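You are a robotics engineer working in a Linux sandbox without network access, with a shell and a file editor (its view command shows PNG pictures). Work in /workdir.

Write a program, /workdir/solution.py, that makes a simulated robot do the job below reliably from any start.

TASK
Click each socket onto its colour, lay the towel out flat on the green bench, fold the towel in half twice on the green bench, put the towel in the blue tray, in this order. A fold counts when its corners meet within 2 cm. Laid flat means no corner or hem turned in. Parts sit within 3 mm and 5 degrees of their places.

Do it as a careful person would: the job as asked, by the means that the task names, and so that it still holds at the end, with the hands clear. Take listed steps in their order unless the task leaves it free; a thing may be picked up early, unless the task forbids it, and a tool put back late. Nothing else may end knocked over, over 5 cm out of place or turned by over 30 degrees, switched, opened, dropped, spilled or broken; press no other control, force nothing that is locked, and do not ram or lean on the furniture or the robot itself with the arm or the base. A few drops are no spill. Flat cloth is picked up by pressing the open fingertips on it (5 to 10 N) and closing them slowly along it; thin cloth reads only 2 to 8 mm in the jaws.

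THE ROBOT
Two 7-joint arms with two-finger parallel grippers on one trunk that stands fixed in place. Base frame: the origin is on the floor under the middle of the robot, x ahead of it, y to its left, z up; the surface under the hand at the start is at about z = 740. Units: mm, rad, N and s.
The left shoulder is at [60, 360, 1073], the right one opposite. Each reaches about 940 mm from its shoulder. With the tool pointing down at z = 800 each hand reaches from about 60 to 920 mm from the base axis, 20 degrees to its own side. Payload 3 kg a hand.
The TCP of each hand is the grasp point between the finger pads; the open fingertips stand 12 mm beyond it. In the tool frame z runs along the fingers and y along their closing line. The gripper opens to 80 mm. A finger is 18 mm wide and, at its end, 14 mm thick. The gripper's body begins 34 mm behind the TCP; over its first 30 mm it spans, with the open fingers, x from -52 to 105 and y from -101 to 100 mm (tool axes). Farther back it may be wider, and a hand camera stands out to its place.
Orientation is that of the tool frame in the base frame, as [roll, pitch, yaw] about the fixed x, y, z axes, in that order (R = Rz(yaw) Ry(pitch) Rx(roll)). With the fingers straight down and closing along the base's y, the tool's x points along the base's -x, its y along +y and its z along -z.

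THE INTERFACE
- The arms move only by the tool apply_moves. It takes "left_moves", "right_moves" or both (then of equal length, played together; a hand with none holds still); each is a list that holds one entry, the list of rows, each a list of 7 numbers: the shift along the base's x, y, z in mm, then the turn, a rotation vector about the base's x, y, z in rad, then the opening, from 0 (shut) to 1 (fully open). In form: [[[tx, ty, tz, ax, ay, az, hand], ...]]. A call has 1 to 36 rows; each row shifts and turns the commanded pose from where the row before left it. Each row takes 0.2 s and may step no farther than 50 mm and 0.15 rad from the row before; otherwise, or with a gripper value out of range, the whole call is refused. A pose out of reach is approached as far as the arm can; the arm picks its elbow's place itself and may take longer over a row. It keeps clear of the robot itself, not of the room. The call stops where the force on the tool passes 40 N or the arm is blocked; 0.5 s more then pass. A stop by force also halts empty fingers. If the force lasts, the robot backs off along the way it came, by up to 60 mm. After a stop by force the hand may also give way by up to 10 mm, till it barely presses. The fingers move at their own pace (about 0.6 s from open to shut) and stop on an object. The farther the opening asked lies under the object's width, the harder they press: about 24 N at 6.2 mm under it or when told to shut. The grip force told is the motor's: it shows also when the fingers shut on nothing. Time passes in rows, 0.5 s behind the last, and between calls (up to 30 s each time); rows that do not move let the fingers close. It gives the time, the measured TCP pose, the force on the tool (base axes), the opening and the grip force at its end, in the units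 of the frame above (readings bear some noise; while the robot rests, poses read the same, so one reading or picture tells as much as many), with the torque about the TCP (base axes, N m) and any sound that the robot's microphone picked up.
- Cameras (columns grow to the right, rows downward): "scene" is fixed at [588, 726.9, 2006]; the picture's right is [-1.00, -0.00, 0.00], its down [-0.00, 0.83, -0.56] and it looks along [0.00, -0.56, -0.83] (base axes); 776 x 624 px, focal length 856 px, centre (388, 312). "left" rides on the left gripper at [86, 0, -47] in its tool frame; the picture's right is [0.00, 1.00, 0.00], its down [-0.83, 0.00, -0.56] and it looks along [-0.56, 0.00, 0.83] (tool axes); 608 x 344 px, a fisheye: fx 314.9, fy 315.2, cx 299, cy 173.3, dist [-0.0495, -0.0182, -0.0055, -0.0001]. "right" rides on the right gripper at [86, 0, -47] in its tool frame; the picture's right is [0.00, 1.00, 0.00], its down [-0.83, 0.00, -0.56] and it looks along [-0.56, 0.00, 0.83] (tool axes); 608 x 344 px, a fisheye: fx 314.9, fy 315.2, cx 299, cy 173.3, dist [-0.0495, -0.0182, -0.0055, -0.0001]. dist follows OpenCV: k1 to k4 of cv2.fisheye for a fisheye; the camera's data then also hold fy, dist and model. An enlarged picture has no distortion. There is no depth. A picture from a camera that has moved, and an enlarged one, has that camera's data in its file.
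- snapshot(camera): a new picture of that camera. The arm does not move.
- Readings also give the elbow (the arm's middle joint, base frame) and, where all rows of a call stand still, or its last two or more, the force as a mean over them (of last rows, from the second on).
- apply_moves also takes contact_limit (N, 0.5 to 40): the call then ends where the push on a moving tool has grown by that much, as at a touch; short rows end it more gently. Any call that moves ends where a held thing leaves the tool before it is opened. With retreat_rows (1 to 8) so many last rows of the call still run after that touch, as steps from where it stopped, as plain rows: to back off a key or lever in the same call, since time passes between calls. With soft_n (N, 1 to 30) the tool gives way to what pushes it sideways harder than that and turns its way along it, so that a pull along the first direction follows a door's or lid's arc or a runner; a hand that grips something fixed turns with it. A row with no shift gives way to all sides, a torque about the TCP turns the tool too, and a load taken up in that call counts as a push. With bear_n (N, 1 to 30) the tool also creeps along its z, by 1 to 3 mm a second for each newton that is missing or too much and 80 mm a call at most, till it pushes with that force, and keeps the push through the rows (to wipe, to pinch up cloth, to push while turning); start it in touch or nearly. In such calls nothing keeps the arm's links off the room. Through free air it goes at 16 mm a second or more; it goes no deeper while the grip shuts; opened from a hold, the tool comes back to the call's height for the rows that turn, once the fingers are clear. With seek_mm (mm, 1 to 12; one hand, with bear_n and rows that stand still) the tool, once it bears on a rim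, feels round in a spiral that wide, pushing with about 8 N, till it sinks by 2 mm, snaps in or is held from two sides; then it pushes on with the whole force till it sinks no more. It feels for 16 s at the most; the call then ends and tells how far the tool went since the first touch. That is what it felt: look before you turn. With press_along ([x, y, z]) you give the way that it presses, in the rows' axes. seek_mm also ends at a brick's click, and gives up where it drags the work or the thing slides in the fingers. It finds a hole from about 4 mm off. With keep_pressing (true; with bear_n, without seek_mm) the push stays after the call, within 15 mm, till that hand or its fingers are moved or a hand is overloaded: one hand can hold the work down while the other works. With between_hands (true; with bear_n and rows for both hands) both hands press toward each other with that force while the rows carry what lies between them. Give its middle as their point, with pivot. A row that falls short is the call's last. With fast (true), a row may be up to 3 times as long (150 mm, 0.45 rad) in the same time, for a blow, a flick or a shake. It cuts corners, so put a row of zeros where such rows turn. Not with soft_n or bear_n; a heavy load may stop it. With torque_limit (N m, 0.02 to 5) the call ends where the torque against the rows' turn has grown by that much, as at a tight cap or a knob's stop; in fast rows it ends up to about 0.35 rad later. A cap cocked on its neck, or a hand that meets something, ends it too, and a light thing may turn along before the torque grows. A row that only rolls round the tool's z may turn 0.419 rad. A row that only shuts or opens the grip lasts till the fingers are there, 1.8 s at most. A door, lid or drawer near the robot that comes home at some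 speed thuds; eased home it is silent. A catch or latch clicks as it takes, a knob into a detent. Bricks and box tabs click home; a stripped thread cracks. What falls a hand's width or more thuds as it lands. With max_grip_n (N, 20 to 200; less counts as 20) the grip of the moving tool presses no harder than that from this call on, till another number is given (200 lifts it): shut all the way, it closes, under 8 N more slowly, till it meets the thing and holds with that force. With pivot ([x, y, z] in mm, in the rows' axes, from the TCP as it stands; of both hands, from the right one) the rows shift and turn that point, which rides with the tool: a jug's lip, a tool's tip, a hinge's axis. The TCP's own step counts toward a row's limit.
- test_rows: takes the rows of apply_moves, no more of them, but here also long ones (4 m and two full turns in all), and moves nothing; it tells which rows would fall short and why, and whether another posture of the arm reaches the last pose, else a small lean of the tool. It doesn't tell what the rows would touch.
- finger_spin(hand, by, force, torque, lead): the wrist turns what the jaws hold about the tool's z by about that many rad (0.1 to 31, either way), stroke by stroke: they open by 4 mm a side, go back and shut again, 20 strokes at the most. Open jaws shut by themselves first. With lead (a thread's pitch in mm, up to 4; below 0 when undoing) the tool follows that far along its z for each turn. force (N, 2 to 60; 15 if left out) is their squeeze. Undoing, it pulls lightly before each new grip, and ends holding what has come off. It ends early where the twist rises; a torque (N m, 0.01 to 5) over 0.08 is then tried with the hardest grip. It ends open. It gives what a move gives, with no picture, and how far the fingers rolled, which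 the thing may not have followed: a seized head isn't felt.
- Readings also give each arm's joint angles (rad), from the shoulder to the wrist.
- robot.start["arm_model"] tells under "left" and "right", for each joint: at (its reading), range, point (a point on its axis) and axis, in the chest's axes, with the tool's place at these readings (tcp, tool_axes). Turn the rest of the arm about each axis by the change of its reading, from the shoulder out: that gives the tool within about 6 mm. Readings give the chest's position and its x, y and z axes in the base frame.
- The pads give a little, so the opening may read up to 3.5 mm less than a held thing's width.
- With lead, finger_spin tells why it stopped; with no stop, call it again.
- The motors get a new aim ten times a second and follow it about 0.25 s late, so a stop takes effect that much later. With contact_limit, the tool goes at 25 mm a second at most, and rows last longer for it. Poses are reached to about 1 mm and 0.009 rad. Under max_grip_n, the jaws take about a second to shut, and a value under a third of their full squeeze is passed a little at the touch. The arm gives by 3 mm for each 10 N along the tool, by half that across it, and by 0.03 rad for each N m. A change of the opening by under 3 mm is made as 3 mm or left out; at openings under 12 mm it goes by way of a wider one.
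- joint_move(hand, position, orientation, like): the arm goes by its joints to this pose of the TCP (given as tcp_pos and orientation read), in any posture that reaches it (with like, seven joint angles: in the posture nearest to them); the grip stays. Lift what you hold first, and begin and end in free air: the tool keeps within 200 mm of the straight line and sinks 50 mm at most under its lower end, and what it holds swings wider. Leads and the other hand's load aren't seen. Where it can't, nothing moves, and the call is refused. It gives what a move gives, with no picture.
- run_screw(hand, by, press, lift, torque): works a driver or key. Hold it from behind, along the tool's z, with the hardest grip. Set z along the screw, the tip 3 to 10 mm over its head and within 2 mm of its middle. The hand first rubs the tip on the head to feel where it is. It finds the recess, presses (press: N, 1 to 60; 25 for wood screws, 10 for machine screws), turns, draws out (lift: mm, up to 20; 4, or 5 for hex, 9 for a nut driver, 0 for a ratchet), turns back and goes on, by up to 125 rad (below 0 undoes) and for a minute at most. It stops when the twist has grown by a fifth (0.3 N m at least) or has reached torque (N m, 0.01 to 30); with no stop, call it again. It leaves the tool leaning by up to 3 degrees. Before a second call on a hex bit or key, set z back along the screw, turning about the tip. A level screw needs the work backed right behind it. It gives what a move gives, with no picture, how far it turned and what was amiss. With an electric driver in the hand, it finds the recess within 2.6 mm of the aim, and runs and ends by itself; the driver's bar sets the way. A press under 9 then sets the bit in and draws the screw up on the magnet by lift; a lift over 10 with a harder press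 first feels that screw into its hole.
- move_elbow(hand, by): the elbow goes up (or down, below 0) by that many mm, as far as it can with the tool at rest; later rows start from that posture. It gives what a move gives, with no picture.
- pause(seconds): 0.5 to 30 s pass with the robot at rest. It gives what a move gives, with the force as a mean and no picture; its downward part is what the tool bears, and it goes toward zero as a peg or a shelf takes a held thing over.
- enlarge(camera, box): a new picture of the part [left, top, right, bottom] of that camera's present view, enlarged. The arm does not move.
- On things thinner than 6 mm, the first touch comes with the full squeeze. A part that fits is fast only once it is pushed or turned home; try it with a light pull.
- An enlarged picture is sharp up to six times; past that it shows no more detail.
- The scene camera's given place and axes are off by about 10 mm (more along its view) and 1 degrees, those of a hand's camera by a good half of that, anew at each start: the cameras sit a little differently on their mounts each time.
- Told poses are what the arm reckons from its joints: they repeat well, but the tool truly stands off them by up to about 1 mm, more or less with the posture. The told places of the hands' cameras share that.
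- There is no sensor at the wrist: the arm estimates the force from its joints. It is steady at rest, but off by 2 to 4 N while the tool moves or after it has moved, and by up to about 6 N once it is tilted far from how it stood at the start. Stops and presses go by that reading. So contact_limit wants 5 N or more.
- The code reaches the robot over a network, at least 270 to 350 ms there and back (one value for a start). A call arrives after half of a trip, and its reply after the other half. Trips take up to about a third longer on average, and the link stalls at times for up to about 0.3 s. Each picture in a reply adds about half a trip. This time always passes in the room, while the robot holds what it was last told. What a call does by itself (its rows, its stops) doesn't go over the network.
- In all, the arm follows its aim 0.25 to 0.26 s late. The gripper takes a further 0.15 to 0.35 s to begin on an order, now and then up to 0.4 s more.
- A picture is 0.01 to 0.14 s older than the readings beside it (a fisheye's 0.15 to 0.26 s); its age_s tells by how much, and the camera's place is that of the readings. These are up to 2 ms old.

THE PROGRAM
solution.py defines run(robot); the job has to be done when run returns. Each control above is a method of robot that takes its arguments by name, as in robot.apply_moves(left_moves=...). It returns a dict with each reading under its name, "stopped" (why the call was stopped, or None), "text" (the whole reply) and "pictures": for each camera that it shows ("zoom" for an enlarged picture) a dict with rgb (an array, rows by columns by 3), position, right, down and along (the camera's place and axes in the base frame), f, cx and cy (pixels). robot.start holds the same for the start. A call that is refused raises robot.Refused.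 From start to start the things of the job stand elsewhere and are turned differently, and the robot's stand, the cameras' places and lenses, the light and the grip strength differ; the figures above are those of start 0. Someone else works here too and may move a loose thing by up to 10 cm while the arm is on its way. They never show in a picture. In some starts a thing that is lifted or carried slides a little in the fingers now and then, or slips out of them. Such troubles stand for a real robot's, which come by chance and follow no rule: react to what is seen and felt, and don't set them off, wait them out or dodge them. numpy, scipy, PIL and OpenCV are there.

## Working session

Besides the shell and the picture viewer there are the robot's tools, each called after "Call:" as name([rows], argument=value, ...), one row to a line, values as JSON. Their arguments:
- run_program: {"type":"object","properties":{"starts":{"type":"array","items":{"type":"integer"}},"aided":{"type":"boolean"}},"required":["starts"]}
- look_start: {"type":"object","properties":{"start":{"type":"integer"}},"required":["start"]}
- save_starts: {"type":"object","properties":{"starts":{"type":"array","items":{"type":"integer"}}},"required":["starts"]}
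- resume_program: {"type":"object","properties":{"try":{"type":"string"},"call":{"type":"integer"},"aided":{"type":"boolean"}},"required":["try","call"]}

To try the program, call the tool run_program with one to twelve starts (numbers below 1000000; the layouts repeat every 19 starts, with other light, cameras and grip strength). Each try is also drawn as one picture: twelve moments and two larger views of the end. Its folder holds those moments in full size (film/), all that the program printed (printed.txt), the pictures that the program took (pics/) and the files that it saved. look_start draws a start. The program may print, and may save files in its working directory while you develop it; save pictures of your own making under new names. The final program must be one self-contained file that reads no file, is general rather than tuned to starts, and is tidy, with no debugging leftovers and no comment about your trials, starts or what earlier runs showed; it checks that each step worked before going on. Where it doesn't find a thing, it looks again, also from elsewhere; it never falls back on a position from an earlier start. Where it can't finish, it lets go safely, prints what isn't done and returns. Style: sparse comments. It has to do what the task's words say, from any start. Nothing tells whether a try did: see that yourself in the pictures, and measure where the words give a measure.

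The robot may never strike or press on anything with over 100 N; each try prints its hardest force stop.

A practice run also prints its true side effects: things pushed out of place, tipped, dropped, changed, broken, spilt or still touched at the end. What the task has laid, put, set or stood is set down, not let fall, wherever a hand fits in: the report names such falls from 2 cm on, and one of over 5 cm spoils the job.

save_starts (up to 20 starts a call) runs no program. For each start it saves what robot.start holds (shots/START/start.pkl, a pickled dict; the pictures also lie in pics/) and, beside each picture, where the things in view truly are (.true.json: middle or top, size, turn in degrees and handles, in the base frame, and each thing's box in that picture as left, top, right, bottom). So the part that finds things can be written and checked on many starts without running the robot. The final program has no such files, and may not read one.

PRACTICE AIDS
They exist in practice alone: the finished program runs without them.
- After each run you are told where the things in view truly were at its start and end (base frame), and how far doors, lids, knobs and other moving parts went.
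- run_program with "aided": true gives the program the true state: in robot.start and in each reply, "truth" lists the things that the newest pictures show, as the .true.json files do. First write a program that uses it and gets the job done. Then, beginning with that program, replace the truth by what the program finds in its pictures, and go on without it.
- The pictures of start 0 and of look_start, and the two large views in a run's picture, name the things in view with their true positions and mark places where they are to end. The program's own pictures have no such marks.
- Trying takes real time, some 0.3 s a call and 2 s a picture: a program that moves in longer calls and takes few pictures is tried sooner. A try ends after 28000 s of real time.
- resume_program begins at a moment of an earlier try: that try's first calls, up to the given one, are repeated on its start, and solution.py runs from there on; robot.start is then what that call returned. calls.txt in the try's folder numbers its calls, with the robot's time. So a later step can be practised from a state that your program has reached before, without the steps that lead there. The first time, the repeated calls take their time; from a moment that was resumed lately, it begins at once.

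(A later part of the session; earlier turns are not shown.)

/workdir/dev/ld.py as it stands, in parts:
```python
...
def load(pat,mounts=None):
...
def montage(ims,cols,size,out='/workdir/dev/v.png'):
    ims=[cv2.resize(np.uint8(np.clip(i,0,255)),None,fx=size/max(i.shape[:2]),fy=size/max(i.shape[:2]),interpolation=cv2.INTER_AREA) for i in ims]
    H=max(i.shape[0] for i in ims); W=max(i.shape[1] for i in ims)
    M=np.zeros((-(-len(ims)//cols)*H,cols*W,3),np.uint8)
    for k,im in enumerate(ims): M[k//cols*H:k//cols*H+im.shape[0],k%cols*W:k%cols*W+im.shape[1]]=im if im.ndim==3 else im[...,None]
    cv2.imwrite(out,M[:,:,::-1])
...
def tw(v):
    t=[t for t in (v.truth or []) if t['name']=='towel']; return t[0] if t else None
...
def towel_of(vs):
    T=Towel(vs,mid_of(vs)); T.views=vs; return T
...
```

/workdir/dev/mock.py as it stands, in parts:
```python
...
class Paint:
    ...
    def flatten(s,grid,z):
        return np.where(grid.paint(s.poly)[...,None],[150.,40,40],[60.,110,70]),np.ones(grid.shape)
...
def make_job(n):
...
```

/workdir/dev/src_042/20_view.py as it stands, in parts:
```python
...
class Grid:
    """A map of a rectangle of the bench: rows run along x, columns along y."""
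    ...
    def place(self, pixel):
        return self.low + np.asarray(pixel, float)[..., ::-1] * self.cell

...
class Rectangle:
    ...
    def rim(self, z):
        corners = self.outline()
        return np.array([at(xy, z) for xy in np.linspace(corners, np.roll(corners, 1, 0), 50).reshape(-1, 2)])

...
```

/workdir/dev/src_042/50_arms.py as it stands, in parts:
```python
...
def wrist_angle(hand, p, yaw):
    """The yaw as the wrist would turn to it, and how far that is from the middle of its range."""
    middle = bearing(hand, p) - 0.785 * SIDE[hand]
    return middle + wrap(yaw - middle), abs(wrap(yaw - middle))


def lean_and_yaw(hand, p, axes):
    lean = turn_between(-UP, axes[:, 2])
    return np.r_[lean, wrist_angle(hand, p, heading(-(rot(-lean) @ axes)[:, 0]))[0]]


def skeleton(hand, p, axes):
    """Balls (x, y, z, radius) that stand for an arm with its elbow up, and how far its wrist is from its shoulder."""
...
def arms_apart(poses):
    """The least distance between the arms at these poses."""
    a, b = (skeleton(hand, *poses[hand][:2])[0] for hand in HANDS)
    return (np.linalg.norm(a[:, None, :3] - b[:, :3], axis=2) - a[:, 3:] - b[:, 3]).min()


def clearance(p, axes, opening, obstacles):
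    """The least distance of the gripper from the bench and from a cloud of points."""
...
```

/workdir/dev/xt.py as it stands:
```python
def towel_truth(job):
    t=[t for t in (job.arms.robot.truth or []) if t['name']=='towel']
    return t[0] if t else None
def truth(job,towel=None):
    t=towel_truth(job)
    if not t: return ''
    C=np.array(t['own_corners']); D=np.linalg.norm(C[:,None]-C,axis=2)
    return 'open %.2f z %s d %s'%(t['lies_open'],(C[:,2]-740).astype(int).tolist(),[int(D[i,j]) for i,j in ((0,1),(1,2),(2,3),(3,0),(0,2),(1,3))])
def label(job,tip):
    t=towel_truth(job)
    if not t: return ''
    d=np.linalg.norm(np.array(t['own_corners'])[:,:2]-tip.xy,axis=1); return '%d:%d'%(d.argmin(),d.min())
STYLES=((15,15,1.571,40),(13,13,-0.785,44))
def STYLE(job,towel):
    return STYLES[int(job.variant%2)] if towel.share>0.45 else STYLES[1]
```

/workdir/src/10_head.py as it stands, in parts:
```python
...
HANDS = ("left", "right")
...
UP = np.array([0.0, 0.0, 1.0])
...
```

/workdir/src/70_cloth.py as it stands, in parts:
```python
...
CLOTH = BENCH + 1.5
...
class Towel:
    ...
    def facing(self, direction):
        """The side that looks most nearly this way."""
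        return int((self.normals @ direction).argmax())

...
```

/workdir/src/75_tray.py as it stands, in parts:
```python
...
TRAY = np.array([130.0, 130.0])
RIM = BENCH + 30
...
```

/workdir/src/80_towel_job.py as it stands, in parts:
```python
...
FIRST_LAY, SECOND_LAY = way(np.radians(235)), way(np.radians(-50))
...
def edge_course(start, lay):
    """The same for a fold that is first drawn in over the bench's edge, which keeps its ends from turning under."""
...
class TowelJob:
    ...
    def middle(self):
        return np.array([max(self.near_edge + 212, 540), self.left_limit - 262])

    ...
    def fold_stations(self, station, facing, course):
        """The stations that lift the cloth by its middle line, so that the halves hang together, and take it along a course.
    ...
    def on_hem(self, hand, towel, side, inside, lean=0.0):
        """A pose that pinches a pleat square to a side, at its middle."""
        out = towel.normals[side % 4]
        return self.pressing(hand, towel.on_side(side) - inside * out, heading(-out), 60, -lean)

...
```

```bash
cd /workdir; cat dev/mock.py dev/dry.py | cut -c1-200; grep -E '^(tray|rail|board)' runs/047_start383/log.txt | tail -4; grep -n -B8 -m1 'cannot be folded' runs/047_start383/log.txt | cut -c1-100
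```

```text
exec(open('/workdir/dev/ld.py').read()); exec(open('/workdir/dev/xt.py').read())
sys.path.insert(0,'/workdir/dev'); import layouts
class Fake:
    class Refused(Exception): pass
    truth=None
    def __init__(s,n):
        s.start=pickle.load(open(f'/workdir/shots/{n}/start.pkl','rb')); s.now=dict(s.start); s.calls=0; s.rows=0; s.worst=999; s.verbose=False
    def apply_moves(s,**kw):
        s.calls+=1; now=dict(s.now); n=len(next(v for k,v in kw.items() if 'moves' in k)[0]); s.rows+=n
        assert 1<=n<=36
        P={h:[np.array(now[h+'_tcp_pos'],float),Rotation.from_euler('xyz',now[h+'_orientation']).as_matrix()] for h in HANDS}
        for i in range(n):
            for h in HANDS:
                if h+'_moves' in kw:
                    r=np.array(kw[h+'_moves'][0][i]); assert len(kw[h+'_moves'][0])==n and norm(r[:3])<=50 and norm(r[3:6])<=0.15 and 0<=r[6]<=1,r
                    P[h]=[P[h][0]+r[:3],rot(r[3:6])@P[h][1]]; now[h+'_gripper_width']=max(80*r[6],2.4); now[h+'_grip_force']=30
                    if not 215<skeleton(h,*P[h])[1]<710 and sys._getframe(3).f_code.co_name not in ('travel','views_round'): print('   !reach',h,P[h][0],round(skeleton(h,*P[h])[1]),sys._getframe(3).f_
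            a=arms_apart(P)
            if a<20: print('   !apart',round(a),P['left'][0],P['right'][0],sys._getframe(3).f_code.co_name,sys._getframe(4).f_code.co_name)
            if kw.get('contact_limit')==5 and norm(P['left'][0]-P['right'][0])>290: break
        for h in HANDS:
            now[h+'_tcp_pos']=P[h][0].tolist(); now[h+'_orientation']=Rotation.from_matrix(P[h][1]).as_euler('xyz').tolist()
        now['stopped']=None; s.now=now; return now
    def pause(s,**k): return s.now
class Paint:
    name='x'
    def __init__(s,poly): s.poly=poly
    def flatten(s,grid,z):
        return np.where(grid.paint(s.poly)[...,None],[150.,40,40],[60.,110,70]),np.ones(grid.shape)
def painted(poly): return Towel([Paint(poly)]*2,np.mean(poly,0))
Towel.still_at=lambda *a:True
def make_job(n):
    d=layouts.things(n); arms=Arms(Fake(n)); arms.straighten=lambda h:None
    r=d['socket rail']; b=d['socket board']; t=d['blue tray']; g=d['green bench']
    rail=Rail(at(r['centre'],PAD_LEVEL),rot([0,0,np.radians(r['yaw']+90)])); board=Rectangle(b['centre'][:2],np.radians(b['yaw']+90),[170,90])
    job=TowelJob(arms,rail,board); job.variant=0; job.near_edge=g['top'][0]-405-5
    job.tray.place=Rectangle([job.middle[0]+20,min(job.left_limit-645,t['centre'][1])],0,TRAY); job.tray.find=lambda xy:None
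    job.check_unmoved=lambda *a:True; job.check_in_tray=lambda:None; arms.look=lambda *a:Paint(None)
    job.views_round0=job.views_round
    return job
exec(open('/workdir/dev/mock.py').read())
log=[]
def note(*a): log.append(a)
for n in map(int,sys.argv[1:] or range(19)):
    job=make_job(n); print('layout',n,job.middle,job.near_edge,round(job.left_limit),job.tray.place.middle)
    def survey(poly):
        def f():
            job.views_round0(job.middle,350); return painted(poly)
        return f
    for off,ang in (((0,0),0),((20,0),0.1),((-20,0),-0.1)):
      try:
        sq=Rectangle(job.middle+off,ang,[187,187]).outline(); T=painted(sq)
        log.clear(); job.spread(T,False); print('   ',[l[:2] for l in log if '##' in l[0]]) if log[0][1]!=-1 else 0; job.spread(painted(Rectangle(job.middle+off,ang,[100,187]).outline()),True); job.su
        job.drag(T,np.array([80.,0]))
        for k in range(4):
            log.clear(); job.sweep(T,k)
            if not log: print('   no sweep',T.corners[k])
        job.survey=survey(Rectangle(job.middle+[10,0]+off,heading(FIRST_LAY)+ang/2,[93,187]).outline()); S=job.fold_once(T)
        job.survey=survey(Rectangle(job.middle+[-40,40]+off,heading(SECOND_LAY),[93,93]).outline()); P=job.fold_again(S)
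        job.put_in_tray(P)
      except Trouble as e: print('   TROUBLE',off,e,[l[0] for l in log][-1:]); job.let_go()
tray [505.0,-515.2] -4.00 0.95
tray [560.0,-565.2] 0.00 0.93
tray [560.0,-565.2] 1.00 0.93
tray [502.0,-515.2] -3.00 0.93
639-  #444 v131_views_round left
640-  #445 v132_views_round right
641-  #446 t=709 12  (l [418.8,-28.3,1107.6] (0 0 0) 79.50 0) (r [678.8,-319.2,1105.5] (0 -1 0) 80.0
642-  #447 v133_views_round left
643-  #448 v134_views_round right
644-  #449 t=713 joint_move {'hand': 'right', 'position': [678.8, -319.2, 1105.5], 'orientation': [-
645-straightened right [0.92,0.33,-0.98,1.71,0.29,1.26,-2.48] [0.07,0.2,-0.0,1.72,0.01,1.23,-2.3] 0.
646-STATE 0.51 open 0.52 z [1, 1, 5, 3] d [371, 4, 370, 6, 370, 371] [187.9,379.7,189.2,372.1] [2.5,
647:TROUBLE the towel lies where it cannot be folded
```

```bash
cd /workdir; cat > dev/q.py <<'E'
exec(open('/workdir/dev/mock.py').read())
job=make_job(3); job.near_edge,job.left_limit=254,79.78; job.tray.place=Rectangle([560,-565],0,TRAY)
strip=towel_of(load('047_start383/v13[1-4]*')); print(strip.corners)
spine=strip.facing(FIRST_LAY)
station = {"left": job.on_hem("left", strip, spine + 2, 8, 0.25), "right": job.on_hem("right", strip, spine, 13, 0.06)}
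course = edge_course(np.array([job.near_edge - 45, job.middle[1] + 137]), SECOND_LAY)
p0=job.possible
job.possible=lambda *a,**k:True
S=job.fold_stations(station, strip.normals[(spine + 1) % 4], course)
obst=np.r_[job.fixtures, job.tray.place.rim(RIM)] + 8 * UP
for s in map(ease,S): print(p0(s),[(s[h][0].round(),round(skeleton(h,*s[h])[1]),round(wrist_angle(h,s[h][0],lean_and_yaw(h,*s[h])[3])[1],1),round(clearance(s[h][0]+8*UP,s[h][1],25,obst))) for h in HANDS],round(arms_apart(s)))
E
python3 dev/q.py | sed 's/array//g; s/\. *,/,/g; s/  */ /g'
```

```text
[[ 439.21 -11.85]
 [ 331.39 -165.87]
 [ 643.21 -382.68]
 [ 745.4 -223.56]]
True [(([ 588, -124, 945.]), 627, np.float64(0.6), 99), (([ 493, -266, 945.]), 354, np.float64(0.0), 99)] 100
True [(([534, -99, 945.]), 566, np.float64(0.5), 99), (([ 452, -248, 945.]), 320, np.float64(0.0), 99)] 100
True [(([481, -75, 945.]), 506, np.float64(0.4), 99), (([ 411, -230, 945.]), 287, np.float64(0.0), 99)] 100
True [(([427, -51, 945.]), 446, np.float64(0.3), 99), (([ 370, -211, 945.]), 258, np.float64(0.0), 99)] 100
True [(([373, -27, 945.]), 388, np.float64(0.2), 99), (([ 329, -192, 945.]), 255, np.float64(0.1), 99)] 91
True [(([319, -4, 945.]), 332, np.float64(0.0), 99), (([ 288, -172, 945.]), 246, np.float64(0.1), 99)] 86
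True [(([265, 18, 945.]), 279, np.float64(0.1), 99), (([ 248, -151, 945.]), 253, np.float64(0.2), 99)] 71
True [(([211, 40, 945.]), 251, np.float64(0.3), 99), (([ 207, -130, 945.]), 246, np.float64(0.3), 99)] 49
False [(([211, 40, 880.]), 252, np.float64(0.3), 99), (([ 207, -130, 880.]), 252, np.float64(0.3), 99)] 24
True [(([326, 40, 880.]), 293, np.float64(0.1), 87), (([ 322, -130, 880.]), 253, np.float64(0.0), 99)] 100
True [(([362, 36, 877.]), 328, np.float64(0.2), 84), (([ 330, -131, 877.]), 256, np.float64(0.1), 99)] 100
True [(([398, 27, 874.]), 369, np.float64(0.4), 86), (([ 337, -132, 874.]), 260, np.float64(0.3), 99)] 100
True [(([431, 11, 871.]), 414, np.float64(0.6), 92), (([ 343, -135, 871.]), 262, np.float64(0.4), 99)] 100
True [(([461, -10, 868.]), 460, np.float64(0.8), 93), (([ 349, -139, 868.]), 264, np.float64(0.6), 99)] 100
True [(([487, -37, 865.]), 505, np.float64(0.9), 99), (([ 354, -144, 865.]), 265, np.float64(0.8), 99)] 97
True [(([ 583, -152, 767.]), 660, np.float64(0.9), 24), (([ 451, -259, 767.]), 322, np.float64(0.4), 25)] 98
```

```bash
cd /workdir; cat > dev/q.py <<'E'
exec(open('/workdir/dev/ld.py').read())
import re
for run in ('047_start393','047_start385'):
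    L=open(f'/workdir/runs/{run}/log.txt').read().split('\n'); i=next(i for i,l in enumerate(L) if l.startswith('## tow'))
    n=int(re.search(r' v(\d+)_',L[i+2]).group(1))
    vs=[load(f'{run}/v{k:03d}_*')[0] for k in (n-2,n,n+1,n+2,n+3,n+4)]
    for v in (vs[0],vs[-1]): C=np.array(tw(v)['own_corners']); print(run,v.name[-22:],(C[:,:2]@SECOND_LAY).round(),C[:,2]-740)
    if run.endswith('393'): ims=[]
    ims+=[vs[1].img]+[v.flatten(Grid(C[0,:2]-[60,300],C[0,:2]+[300,60],0.6),CLOTH)[0] for v in (vs[0],vs[-1])]
montage(ims,3,500)
E
python3 dev/q.py
```

```text
047_start393 3/v201_views_round.pkl [293. 290. 287. 286.] [1. 5. 4. 3.]
047_start393 3/v207_views_round.pkl [252. 274. 247. 245.] [1. 6. 4. 3.]
047_start385 5/v106_views_round.pkl [389. 379. 376. 378.] [1. 8. 2. 1.]
047_start385 5/v112_views_round.pkl [339. 363. 327. 328.] [1. 6. 2. 1.]
```

View /workdir/dev/v.png

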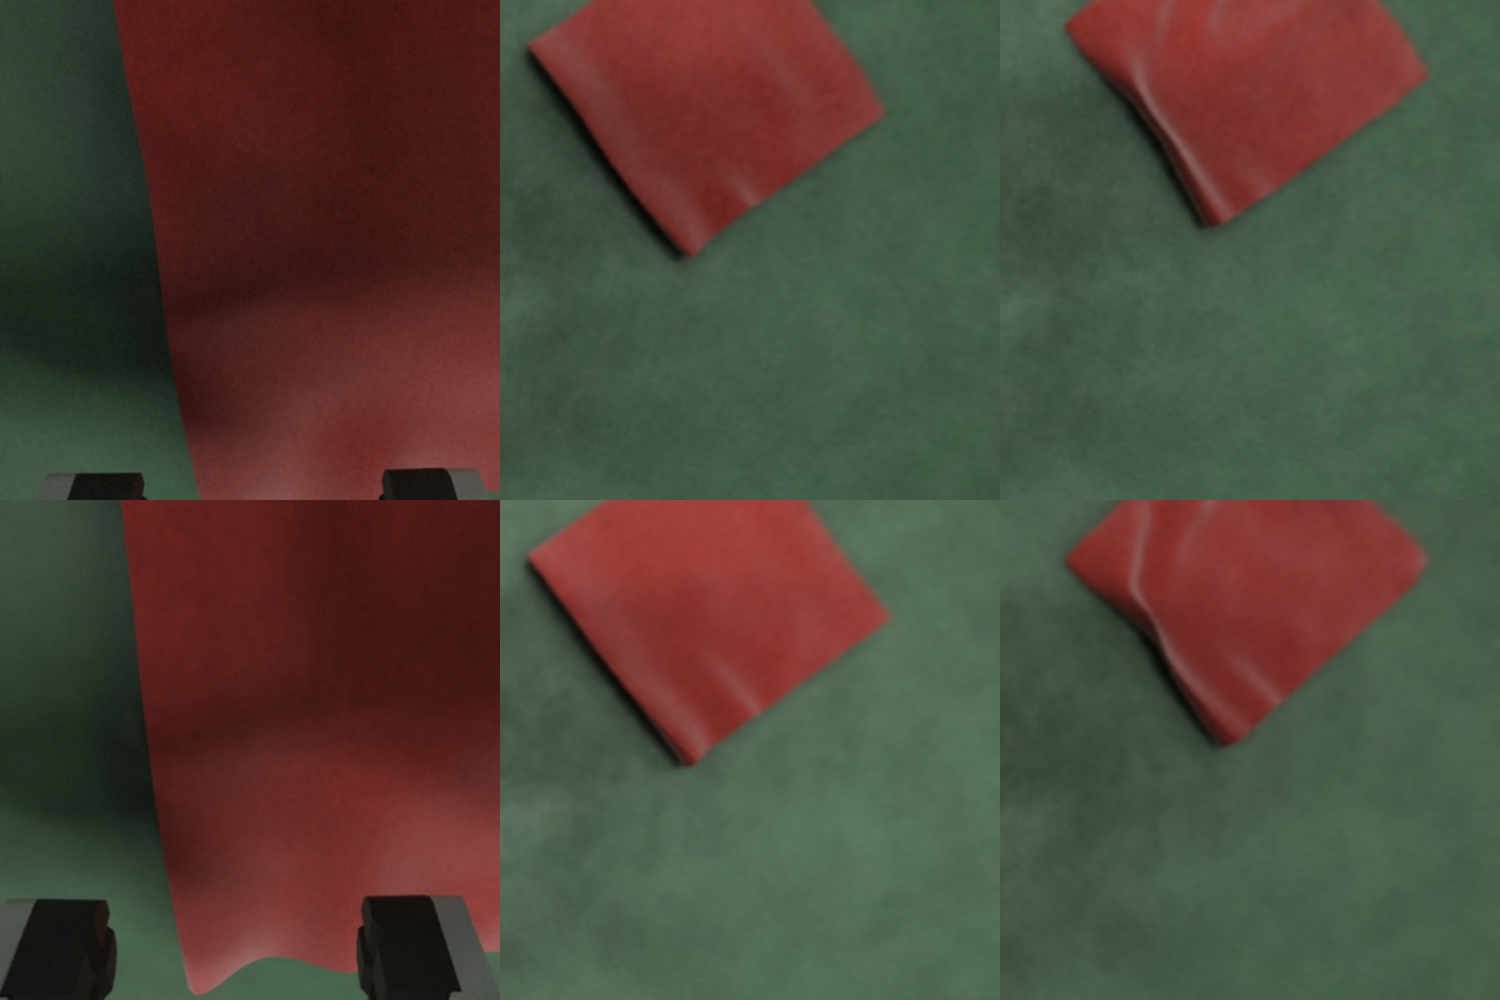

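```bash
cd /workdir; wc -l src/*; ls dev; cat dev/build.sh; cat src/10_head.py; cat src/90_run.py
```

```text
   89 src/10_head.py
  168 src/20_view.py
  157 src/30_rail.py
  138 src/40_sockets.py
  206 src/50_arms.py
  431 src/60_socket_job.py
  126 src/70_cloth.py
   88 src/75_tray.py
  537 src/80_towel_job.py
   19 src/90_run.py
 1959 total
ap.py
base.py
brief.sh
build.sh
cal.pkl
corn.py
curl.npy
curl.py
dry.py
f2.py
hooks.py
last.sh
layouts.py
lays.py
ld.py
lg.sh
m0.png
m1.png
m2.png
m3.png
m4.png
mix.py
mock.py
mont.py
old_80.py
pics.py
pk.py
q.py
red.py
res.sh
show.py
socks.pkl
src_042
state.py
sum.sh
surveys.pkl
sv.py
t.py
tab.py
tb.sh
v.png
x1.py
x10.py
x11.py
x12.py
x13.py
x14.py
x15.py
x16.py
x17.py
x18.py
x2.py
x20.py
x3.py
x4.py
x5.py
x6.py
x7.py
x8.py
x9.py
x_core.py
xc.py
xp.py
xr.py
xt.py
#!/bin/bash
# build.sh [experiment.py] -> development build with hooks;  build.sh final -> clean file
cd /workdir
if [ "$1" = final ]; then cat src/[0-9]*.py | grep -v '^ *note(' > solution.py; else cat src/[0-9]*.py $1 dev/hooks.py > solution.py; fi
python3 -c "import ast;ast.parse(open('solution.py').read())" && wc -l solution.py
"""Clicks the sockets onto their rail, then spreads the towel, folds it twice and lays it in the tray.

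Units are mm, rad and N in the robot's base frame.
"""
from itertools import islice, permutations, product

import cv2
import numpy as np
from scipy.ndimage import gaussian_filter1d, minimum_filter1d
from scipy.optimize import least_squares
from scipy.spatial.transform import Rotation

HANDS = ("left", "right")
SIDE = {"left": 1, "right": -1}
BENCH = 740.0
UP = np.array([0.0, 0.0, 1.0])
DOWN = np.diag([-1.0, 1.0, -1.0])
SQUARE = np.array([[1.0, 1], [-1, 1], [-1, -1], [1, -1]])


class Trouble(Exception):
    """A step did not work out; it may be tried again."""


def other_hand(hand):
    return HANDS[hand == "left"]


def rot(vector):
    return Rotation.from_rotvec(vector).as_matrix()


def rotvec(matrix):
    return Rotation.from_matrix(matrix).as_rotvec()


def tool(yaw=0.0, pitch=0.0):
    """Fingers down, turned by yaw; a positive pitch lifts the camera."""
    return rot([0, 0, yaw]) @ rot([0, pitch, 0]) @ DOWN


def norm(v):
    return float(np.linalg.norm(v))


def unit(v):
    v = np.asarray(v, float)
    return v / (np.linalg.norm(v, axis=-1, keepdims=True) + 1e-12)


def at(xy, z):
    return np.array([xy[0], xy[1], z], float)


def heading(v):
    return float(np.arctan2(v[1], v[0]))


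def way(angle):
    return np.array([np.cos(angle), np.sin(angle)])


def across(v):
    return np.array([-v[1], v[0]])


def wrap(angle):
    return (angle + np.pi) % (2 * np.pi) - np.pi


def frame_along(z, x=(1.0, 0.0, 0.0)):
    """A frame with the given z axis whose x axis is as near to x as can be."""
    z = unit(z)
    y = np.cross(z, x)
    if norm(y) < 1e-6:
        y = np.cross(z, [0, 1.0, 0])
    y = unit(y)
    return np.column_stack([np.cross(y, z), y, z])


def turn_between(a, b):
    """The least turn, as a rotation vector, that takes direction a to direction b."""
    return unit(np.cross(a, b)) * np.arccos(np.clip(a @ b, -1, 1))


def box_corners(low, high):
    return np.array([[x, y, z] for x in (low[0], high[0]) for y in (low[1], high[1]) for z in (low[2], high[2])], float)




# ---------------------------------------------------------------- the job

def run(robot):
    arms = Arms(robot)
    sockets = SocketJob(arms)
    try:
        sockets.run()
    except Trouble as trouble:
        print(f"Not done: the sockets ({trouble}) and the towel.")
    else:
        towel = TowelJob(arms, sockets.rail, sockets.board)
        for name, step in (("the towel", towel.run), ("putting the tray back", towel.return_tray)):
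            try:
                step()
            except Trouble as trouble:
                print(f"Not done: {name} ({trouble}).")
    arms.park(*HANDS)
```

```bash
cd /workdir; cat src/50_arms.py
```

```text
# ---------------------------------------------------------------- the arms

def bearing(hand, p):
    return heading([p[0] - 60, p[1] - 360 * SIDE[hand]])


def wrist_angle(hand, p, yaw):
    """The yaw as the wrist would turn to it, and how far that is from the middle of its range."""
    middle = bearing(hand, p) - 0.785 * SIDE[hand]
    return middle + wrap(yaw - middle), abs(wrap(yaw - middle))


def lean_and_yaw(hand, p, axes):
    lean = turn_between(-UP, axes[:, 2])
    return np.r_[lean, wrist_angle(hand, p, heading(-(rot(-lean) @ axes)[:, 0]))[0]]


def skeleton(hand, p, axes):
    """Balls (x, y, z, radius) that stand for an arm with its elbow up, and how far its wrist is from its shoulder."""
    shoulder = np.array([60.0, 360 * SIDE[hand], 1073])
    flange = p - 207 * axes[:, 2]
    wrist = flange + 88 * unit(np.cross(axes[:, 2], np.cross(shoulder - flange, axes[:, 2])))
    span = norm(wrist - shoulder)
    along = np.clip((span ** 2 + 327 ** 2 - 393 ** 2) / (2 * span), -327, 327)
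    frame = frame_along(wrist - shoulder, UP)
    elbow = shoulder + frame @ [np.sqrt(327 ** 2 - along ** 2), 0, along]
    limbs = ((p + axes @ [0, -75, -65], p + axes @ [0, 75, -65], 32), (p, p + axes @ [85, 0, -80], 30),
             (p - 130 * axes[:, 2], p - 230 * axes[:, 2], 55), (flange, wrist, 62), (wrist, elbow, 72), (elbow, shoulder, 70))
    return np.concatenate([np.c_[np.linspace(a, b, 8), [radius] * 8] for a, b, radius in limbs]), span


def in_reach(hand, p, axes):
    return 228 < skeleton(hand, p, axes)[1] < 703


def eased(hand, p, axes):
    """The pose, leaned as little as will do, so that the wrist is neither too far from the shoulder nor too near."""
    hinge = at(across(way(bearing(hand, p))), 0)
    for lean in sorted(np.arange(-0.7, 0.71, 0.05), key=abs):
        if 245 < skeleton(hand, p, rot(lean * hinge) @ axes)[1] < 690:
            return p, rot(lean * hinge) @ axes
    return p, axes


def arms_apart(poses):
    """The least distance between the arms at these poses."""
    a, b = (skeleton(hand, *poses[hand][:2])[0] for hand in HANDS)
    return (np.linalg.norm(a[:, None, :3] - b[:, :3], axis=2) - a[:, 3:] - b[:, 3]).min()


def clearance(p, axes, opening, obstacles):
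    """The least distance of the gripper from the bench and from a cloud of points."""
    gap = opening / 2
    boxes = np.array([[[-9, gap, -20], [9, gap + 15, 12.5]], [[-13, gap, -34], [13, gap + 30, -17]],
                      [[-24, 0, -150], [24, 102, -34]], [[-52, 0, -150], [-24, 50, -49]],
                      [[24, 0, -150], [96, 30, -50]], [[24, 0, -150], [106, 30, -62]]])
    local = (obstacles - p) @ axes
    local[:, 1] = np.abs(local[:, 1])
    outside = np.maximum(np.maximum(boxes[:, :1] - local, local - boxes[:, 1:]), 0)
    corners = np.concatenate([box_corners(low * [1, 0, 1] - high * [0, 1, 0], high) for low, high in boxes])
    return min(np.linalg.norm(outside, axis=2).min(initial=99), (p + corners @ axes.T)[:, 2].min() - BENCH + 3)


class Arms:
    """Both arms and the cameras. A goal is (position, axes, opening in mm); None or nothing keeps what is."""

    def __init__(self, robot):
        self.robot, self.now = robot, robot.start
        self.opening = {hand: min(80.0, self.width(hand)) for hand in HANDS}
        self.mounts = {camera: np.zeros(6) for camera in ("scene",) + HANDS}
        self.eyes = {}
        for hand in HANDS:
            p, axes = self.pose(hand)
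            eye, eye_axes = camera_pose(robot.start["pictures"][hand])
            self.eyes[hand] = (axes.T @ (eye - p), axes.T @ eye_axes)

    def pose(self, hand):
        return self.tcp(hand), Rotation.from_euler("xyz", self.now[hand + "_orientation"]).as_matrix()

    def tcp(self, hand):
        return np.array(self.now[hand + "_tcp_pos"], float)

    def width(self, hand):
        return self.now[hand + "_gripper_width"]

    def plan(self, goals, step):
        goals = {hand: g if isinstance(g, list) else [g] for hand, g in goals.items()}
        state = {hand: (*self.pose(hand), self.opening[hand]) for hand in goals}
        rows = {hand: [] for hand in goals}
        for legs in zip(*goals.values()):
            spans, count = {}, 1
            for hand, leg in zip(goals, legs):
                old = state[hand]
                new = state[hand] = tuple(o if n is None else n for o, n in zip(old, (*leg, None, None, None)))
                a, b = lean_and_yaw(hand, *old[:2]), lean_and_yaw(hand, *new[:2])
                spans[hand] = (new[0] - old[0], a, b)
                count = max(count, norm(new[0] - old[0]) / step, (norm(b[:3] - a[:3]) + abs(b[3] - a[3])) / 0.14)
            count = int(np.ceil(count))
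            for hand, (shift, a, b) in spans.items():
                turns = [rot(q[:3]) @ tool(q[3]) for q in np.linspace(a, b, count + 1)]
                rows[hand] += [[*shift / count, *rotvec(s @ r.T), state[hand][2] / 80] for r, s in zip(turns, turns[1:])]
        return rows

    def play(self, rows, **options):
        """Plays the rows; gives the reason if they were stopped."""
        for first in range(0, len(next(iter(rows.values()))), 36):
            part = {hand: [[float(x) for x in row] for row in r[first:first + 36]] for hand, r in rows.items()}
            self.now = self.robot.apply_moves(**{hand + "_moves": [r] for hand, r in part.items()}, **options)
            self.opening.update({hand: 80 * r[-1][6] for hand, r in part.items()})
            if self.now["stopped"]:
                return self.now["stopped"]
        return None

    def move(self, goals, step=45.0, **options):
        return self.play(self.plan(goals, step), **options)

    def go(self, hand, *goals, step=45.0):
        """A move of one hand that has to arrive."""
        self.travel({hand: list(goals)}, step)

    def travel(self, goals, step=45.0):
        ends = {hand: [goal[0] for goal in legs if goal[0] is not None][-1] for hand, legs in goals.items()}
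        for _ in range(2):
            stopped = self.move(goals, step)
            miss = max(norm(self.tcp(hand) - end) for hand, end in ends.items())
            if stopped or miss < 3 or miss > 20:
                break
            goals = {hand: (end,) for hand, end in ends.items()}
        if stopped or miss > 6:
            raise Trouble(f"a hand did not get through: {stopped or 'out of reach'}")

    def grip(self, hands, openings, **options):
        return self.play({hand: [[0] * 6 + [o / 80] for o in openings] for hand in hands}, **options)

    def wait(self, seconds):
        self.now = self.robot.pause(seconds=seconds)

    def reaches(self, hand, *goals):
        """Whether the last goal is in reach by way of the others."""
        steps = np.array(self.plan({hand: list(goals)}, 45.0)[hand])
        rows = []
        for part in np.array_split(steps, min(len(steps), 36)):
            turn = np.linalg.multi_dot([np.eye(3)] + [rot(row[3:6]) for row in part[::-1]])
            rows.append([float(x) for x in (*part[:, :3].sum(0), *rotvec(turn), 1)])
        try:
            return "would fall short" not in self.robot.test_rows(**{hand + "_moves": [rows]})["text"]
        except self.robot.Refused:
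            return False

    def rise(self, hand, z):
        if self.tcp(hand)[2] < z:
            self.move({hand: (at(self.tcp(hand), z),)})

    def park(self, *hands):
        """Takes hands up and aside, out of each other's way."""
        self.move({hand: [(at(self.tcp(hand), max(self.tcp(hand)[2], BENCH + 150)),),
                          (at((400, 560 * SIDE[hand]), BENCH + 330), tool(), 80)] for hand in hands})

    def straighten(self, hand):
        """Brings an arm whose elbow has wandered back to the upright posture; the hand has to be in free air."""
        p, axes = self.pose(hand)
        joints, side, aim = self.now[hand + "_joint angles"], SIDE[hand], bearing(hand, p)
        elbow = skeleton(hand, p, axes)[0][39, :3]
        if norm(elbow - self.now[hand + "_elbow"]) < 60 and abs(joints[2]) < 1.2:
            return
        lean = np.arctan2((elbow[:2] - [60, 360 * side]) @ way(aim), elbow[2] - 1073) - 0.255
        like = [-side * aim, lean, 0, joints[3], 0, np.pi - lean - joints[3], side * (lean_and_yaw(hand, p, axes)[3] - aim)]
        try:
            self.now = self.robot.joint_move(hand=hand, position=p.tolist(), orientation=self.now[hand + "_orientation"],
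                                             like=[float(q) for q in like])
        except self.robot.Refused as refused:
            note("REFUSED", refused)
            self.now = self.robot.move_elbow(hand=hand, by=300)
        note("straightened", hand, np.array(joints), np.array(self.now[hand + "_joint angles"]), norm(elbow - self.now[hand + "_elbow"]))

    def viewpoint(self, hand, point, yaw, pitch, distance):
        """The pose from which the hand's camera looks straight at a point."""
        axes = tool(yaw, pitch)
        eye, eye_axes = self.eyes[hand]
        return point - axes @ (eye + distance * eye_axes[:, 2]), axes

    def look(self, camera, point, radius):
        """An enlarged picture of a ball round a point, with the fingers marked as hiding what is behind them."""
        picture = self.robot.start["pictures"][camera]
        eye, eye_axes = camera_pose(picture)
        if camera in HANDS:
            p, axes = self.pose(camera)
            eye, eye_axes = p + axes @ self.eyes[camera][0], axes @ self.eyes[camera][1]
        q = (point - eye) @ eye_axes
        off = np.arctan2(norm(q[:2]), q[2])
        off = off * (1 + picture["dist"][0] * off ** 2) if camera in HANDS else np.tan(off)
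        size = np.array(picture["rgb"].shape[1::-1])
        half = picture["f"] * np.arctan2(radius, norm(q))
        middle = np.clip([picture["cx"], picture["cy"]] + picture["f"] * off * unit(q[:2]), 10, size - 10)
        box = np.r_[np.maximum(middle - half, 0), np.minimum(middle + half, size)]
        reply = self.robot.enlarge(camera=camera, box=[int(b) for b in box])
        view = View(reply["pictures"]["zoom"], camera, self.mounts[camera])
        if camera in HANDS:
            gap, margin = self.width(camera) / 2, 0.5 if self.mounts[camera].any() else 6.0
            finger = np.r_[box_corners([-9 - margin, gap - margin, -20], [9 + margin, gap + 15 + margin, 12 + margin]),
                           box_corners([-14, gap + 10, -40], [14, gap + 36, -34])]
            for side in (1, -1):
                view.hide(p + finger * [1, side, 1] @ axes.T)
        return view
```

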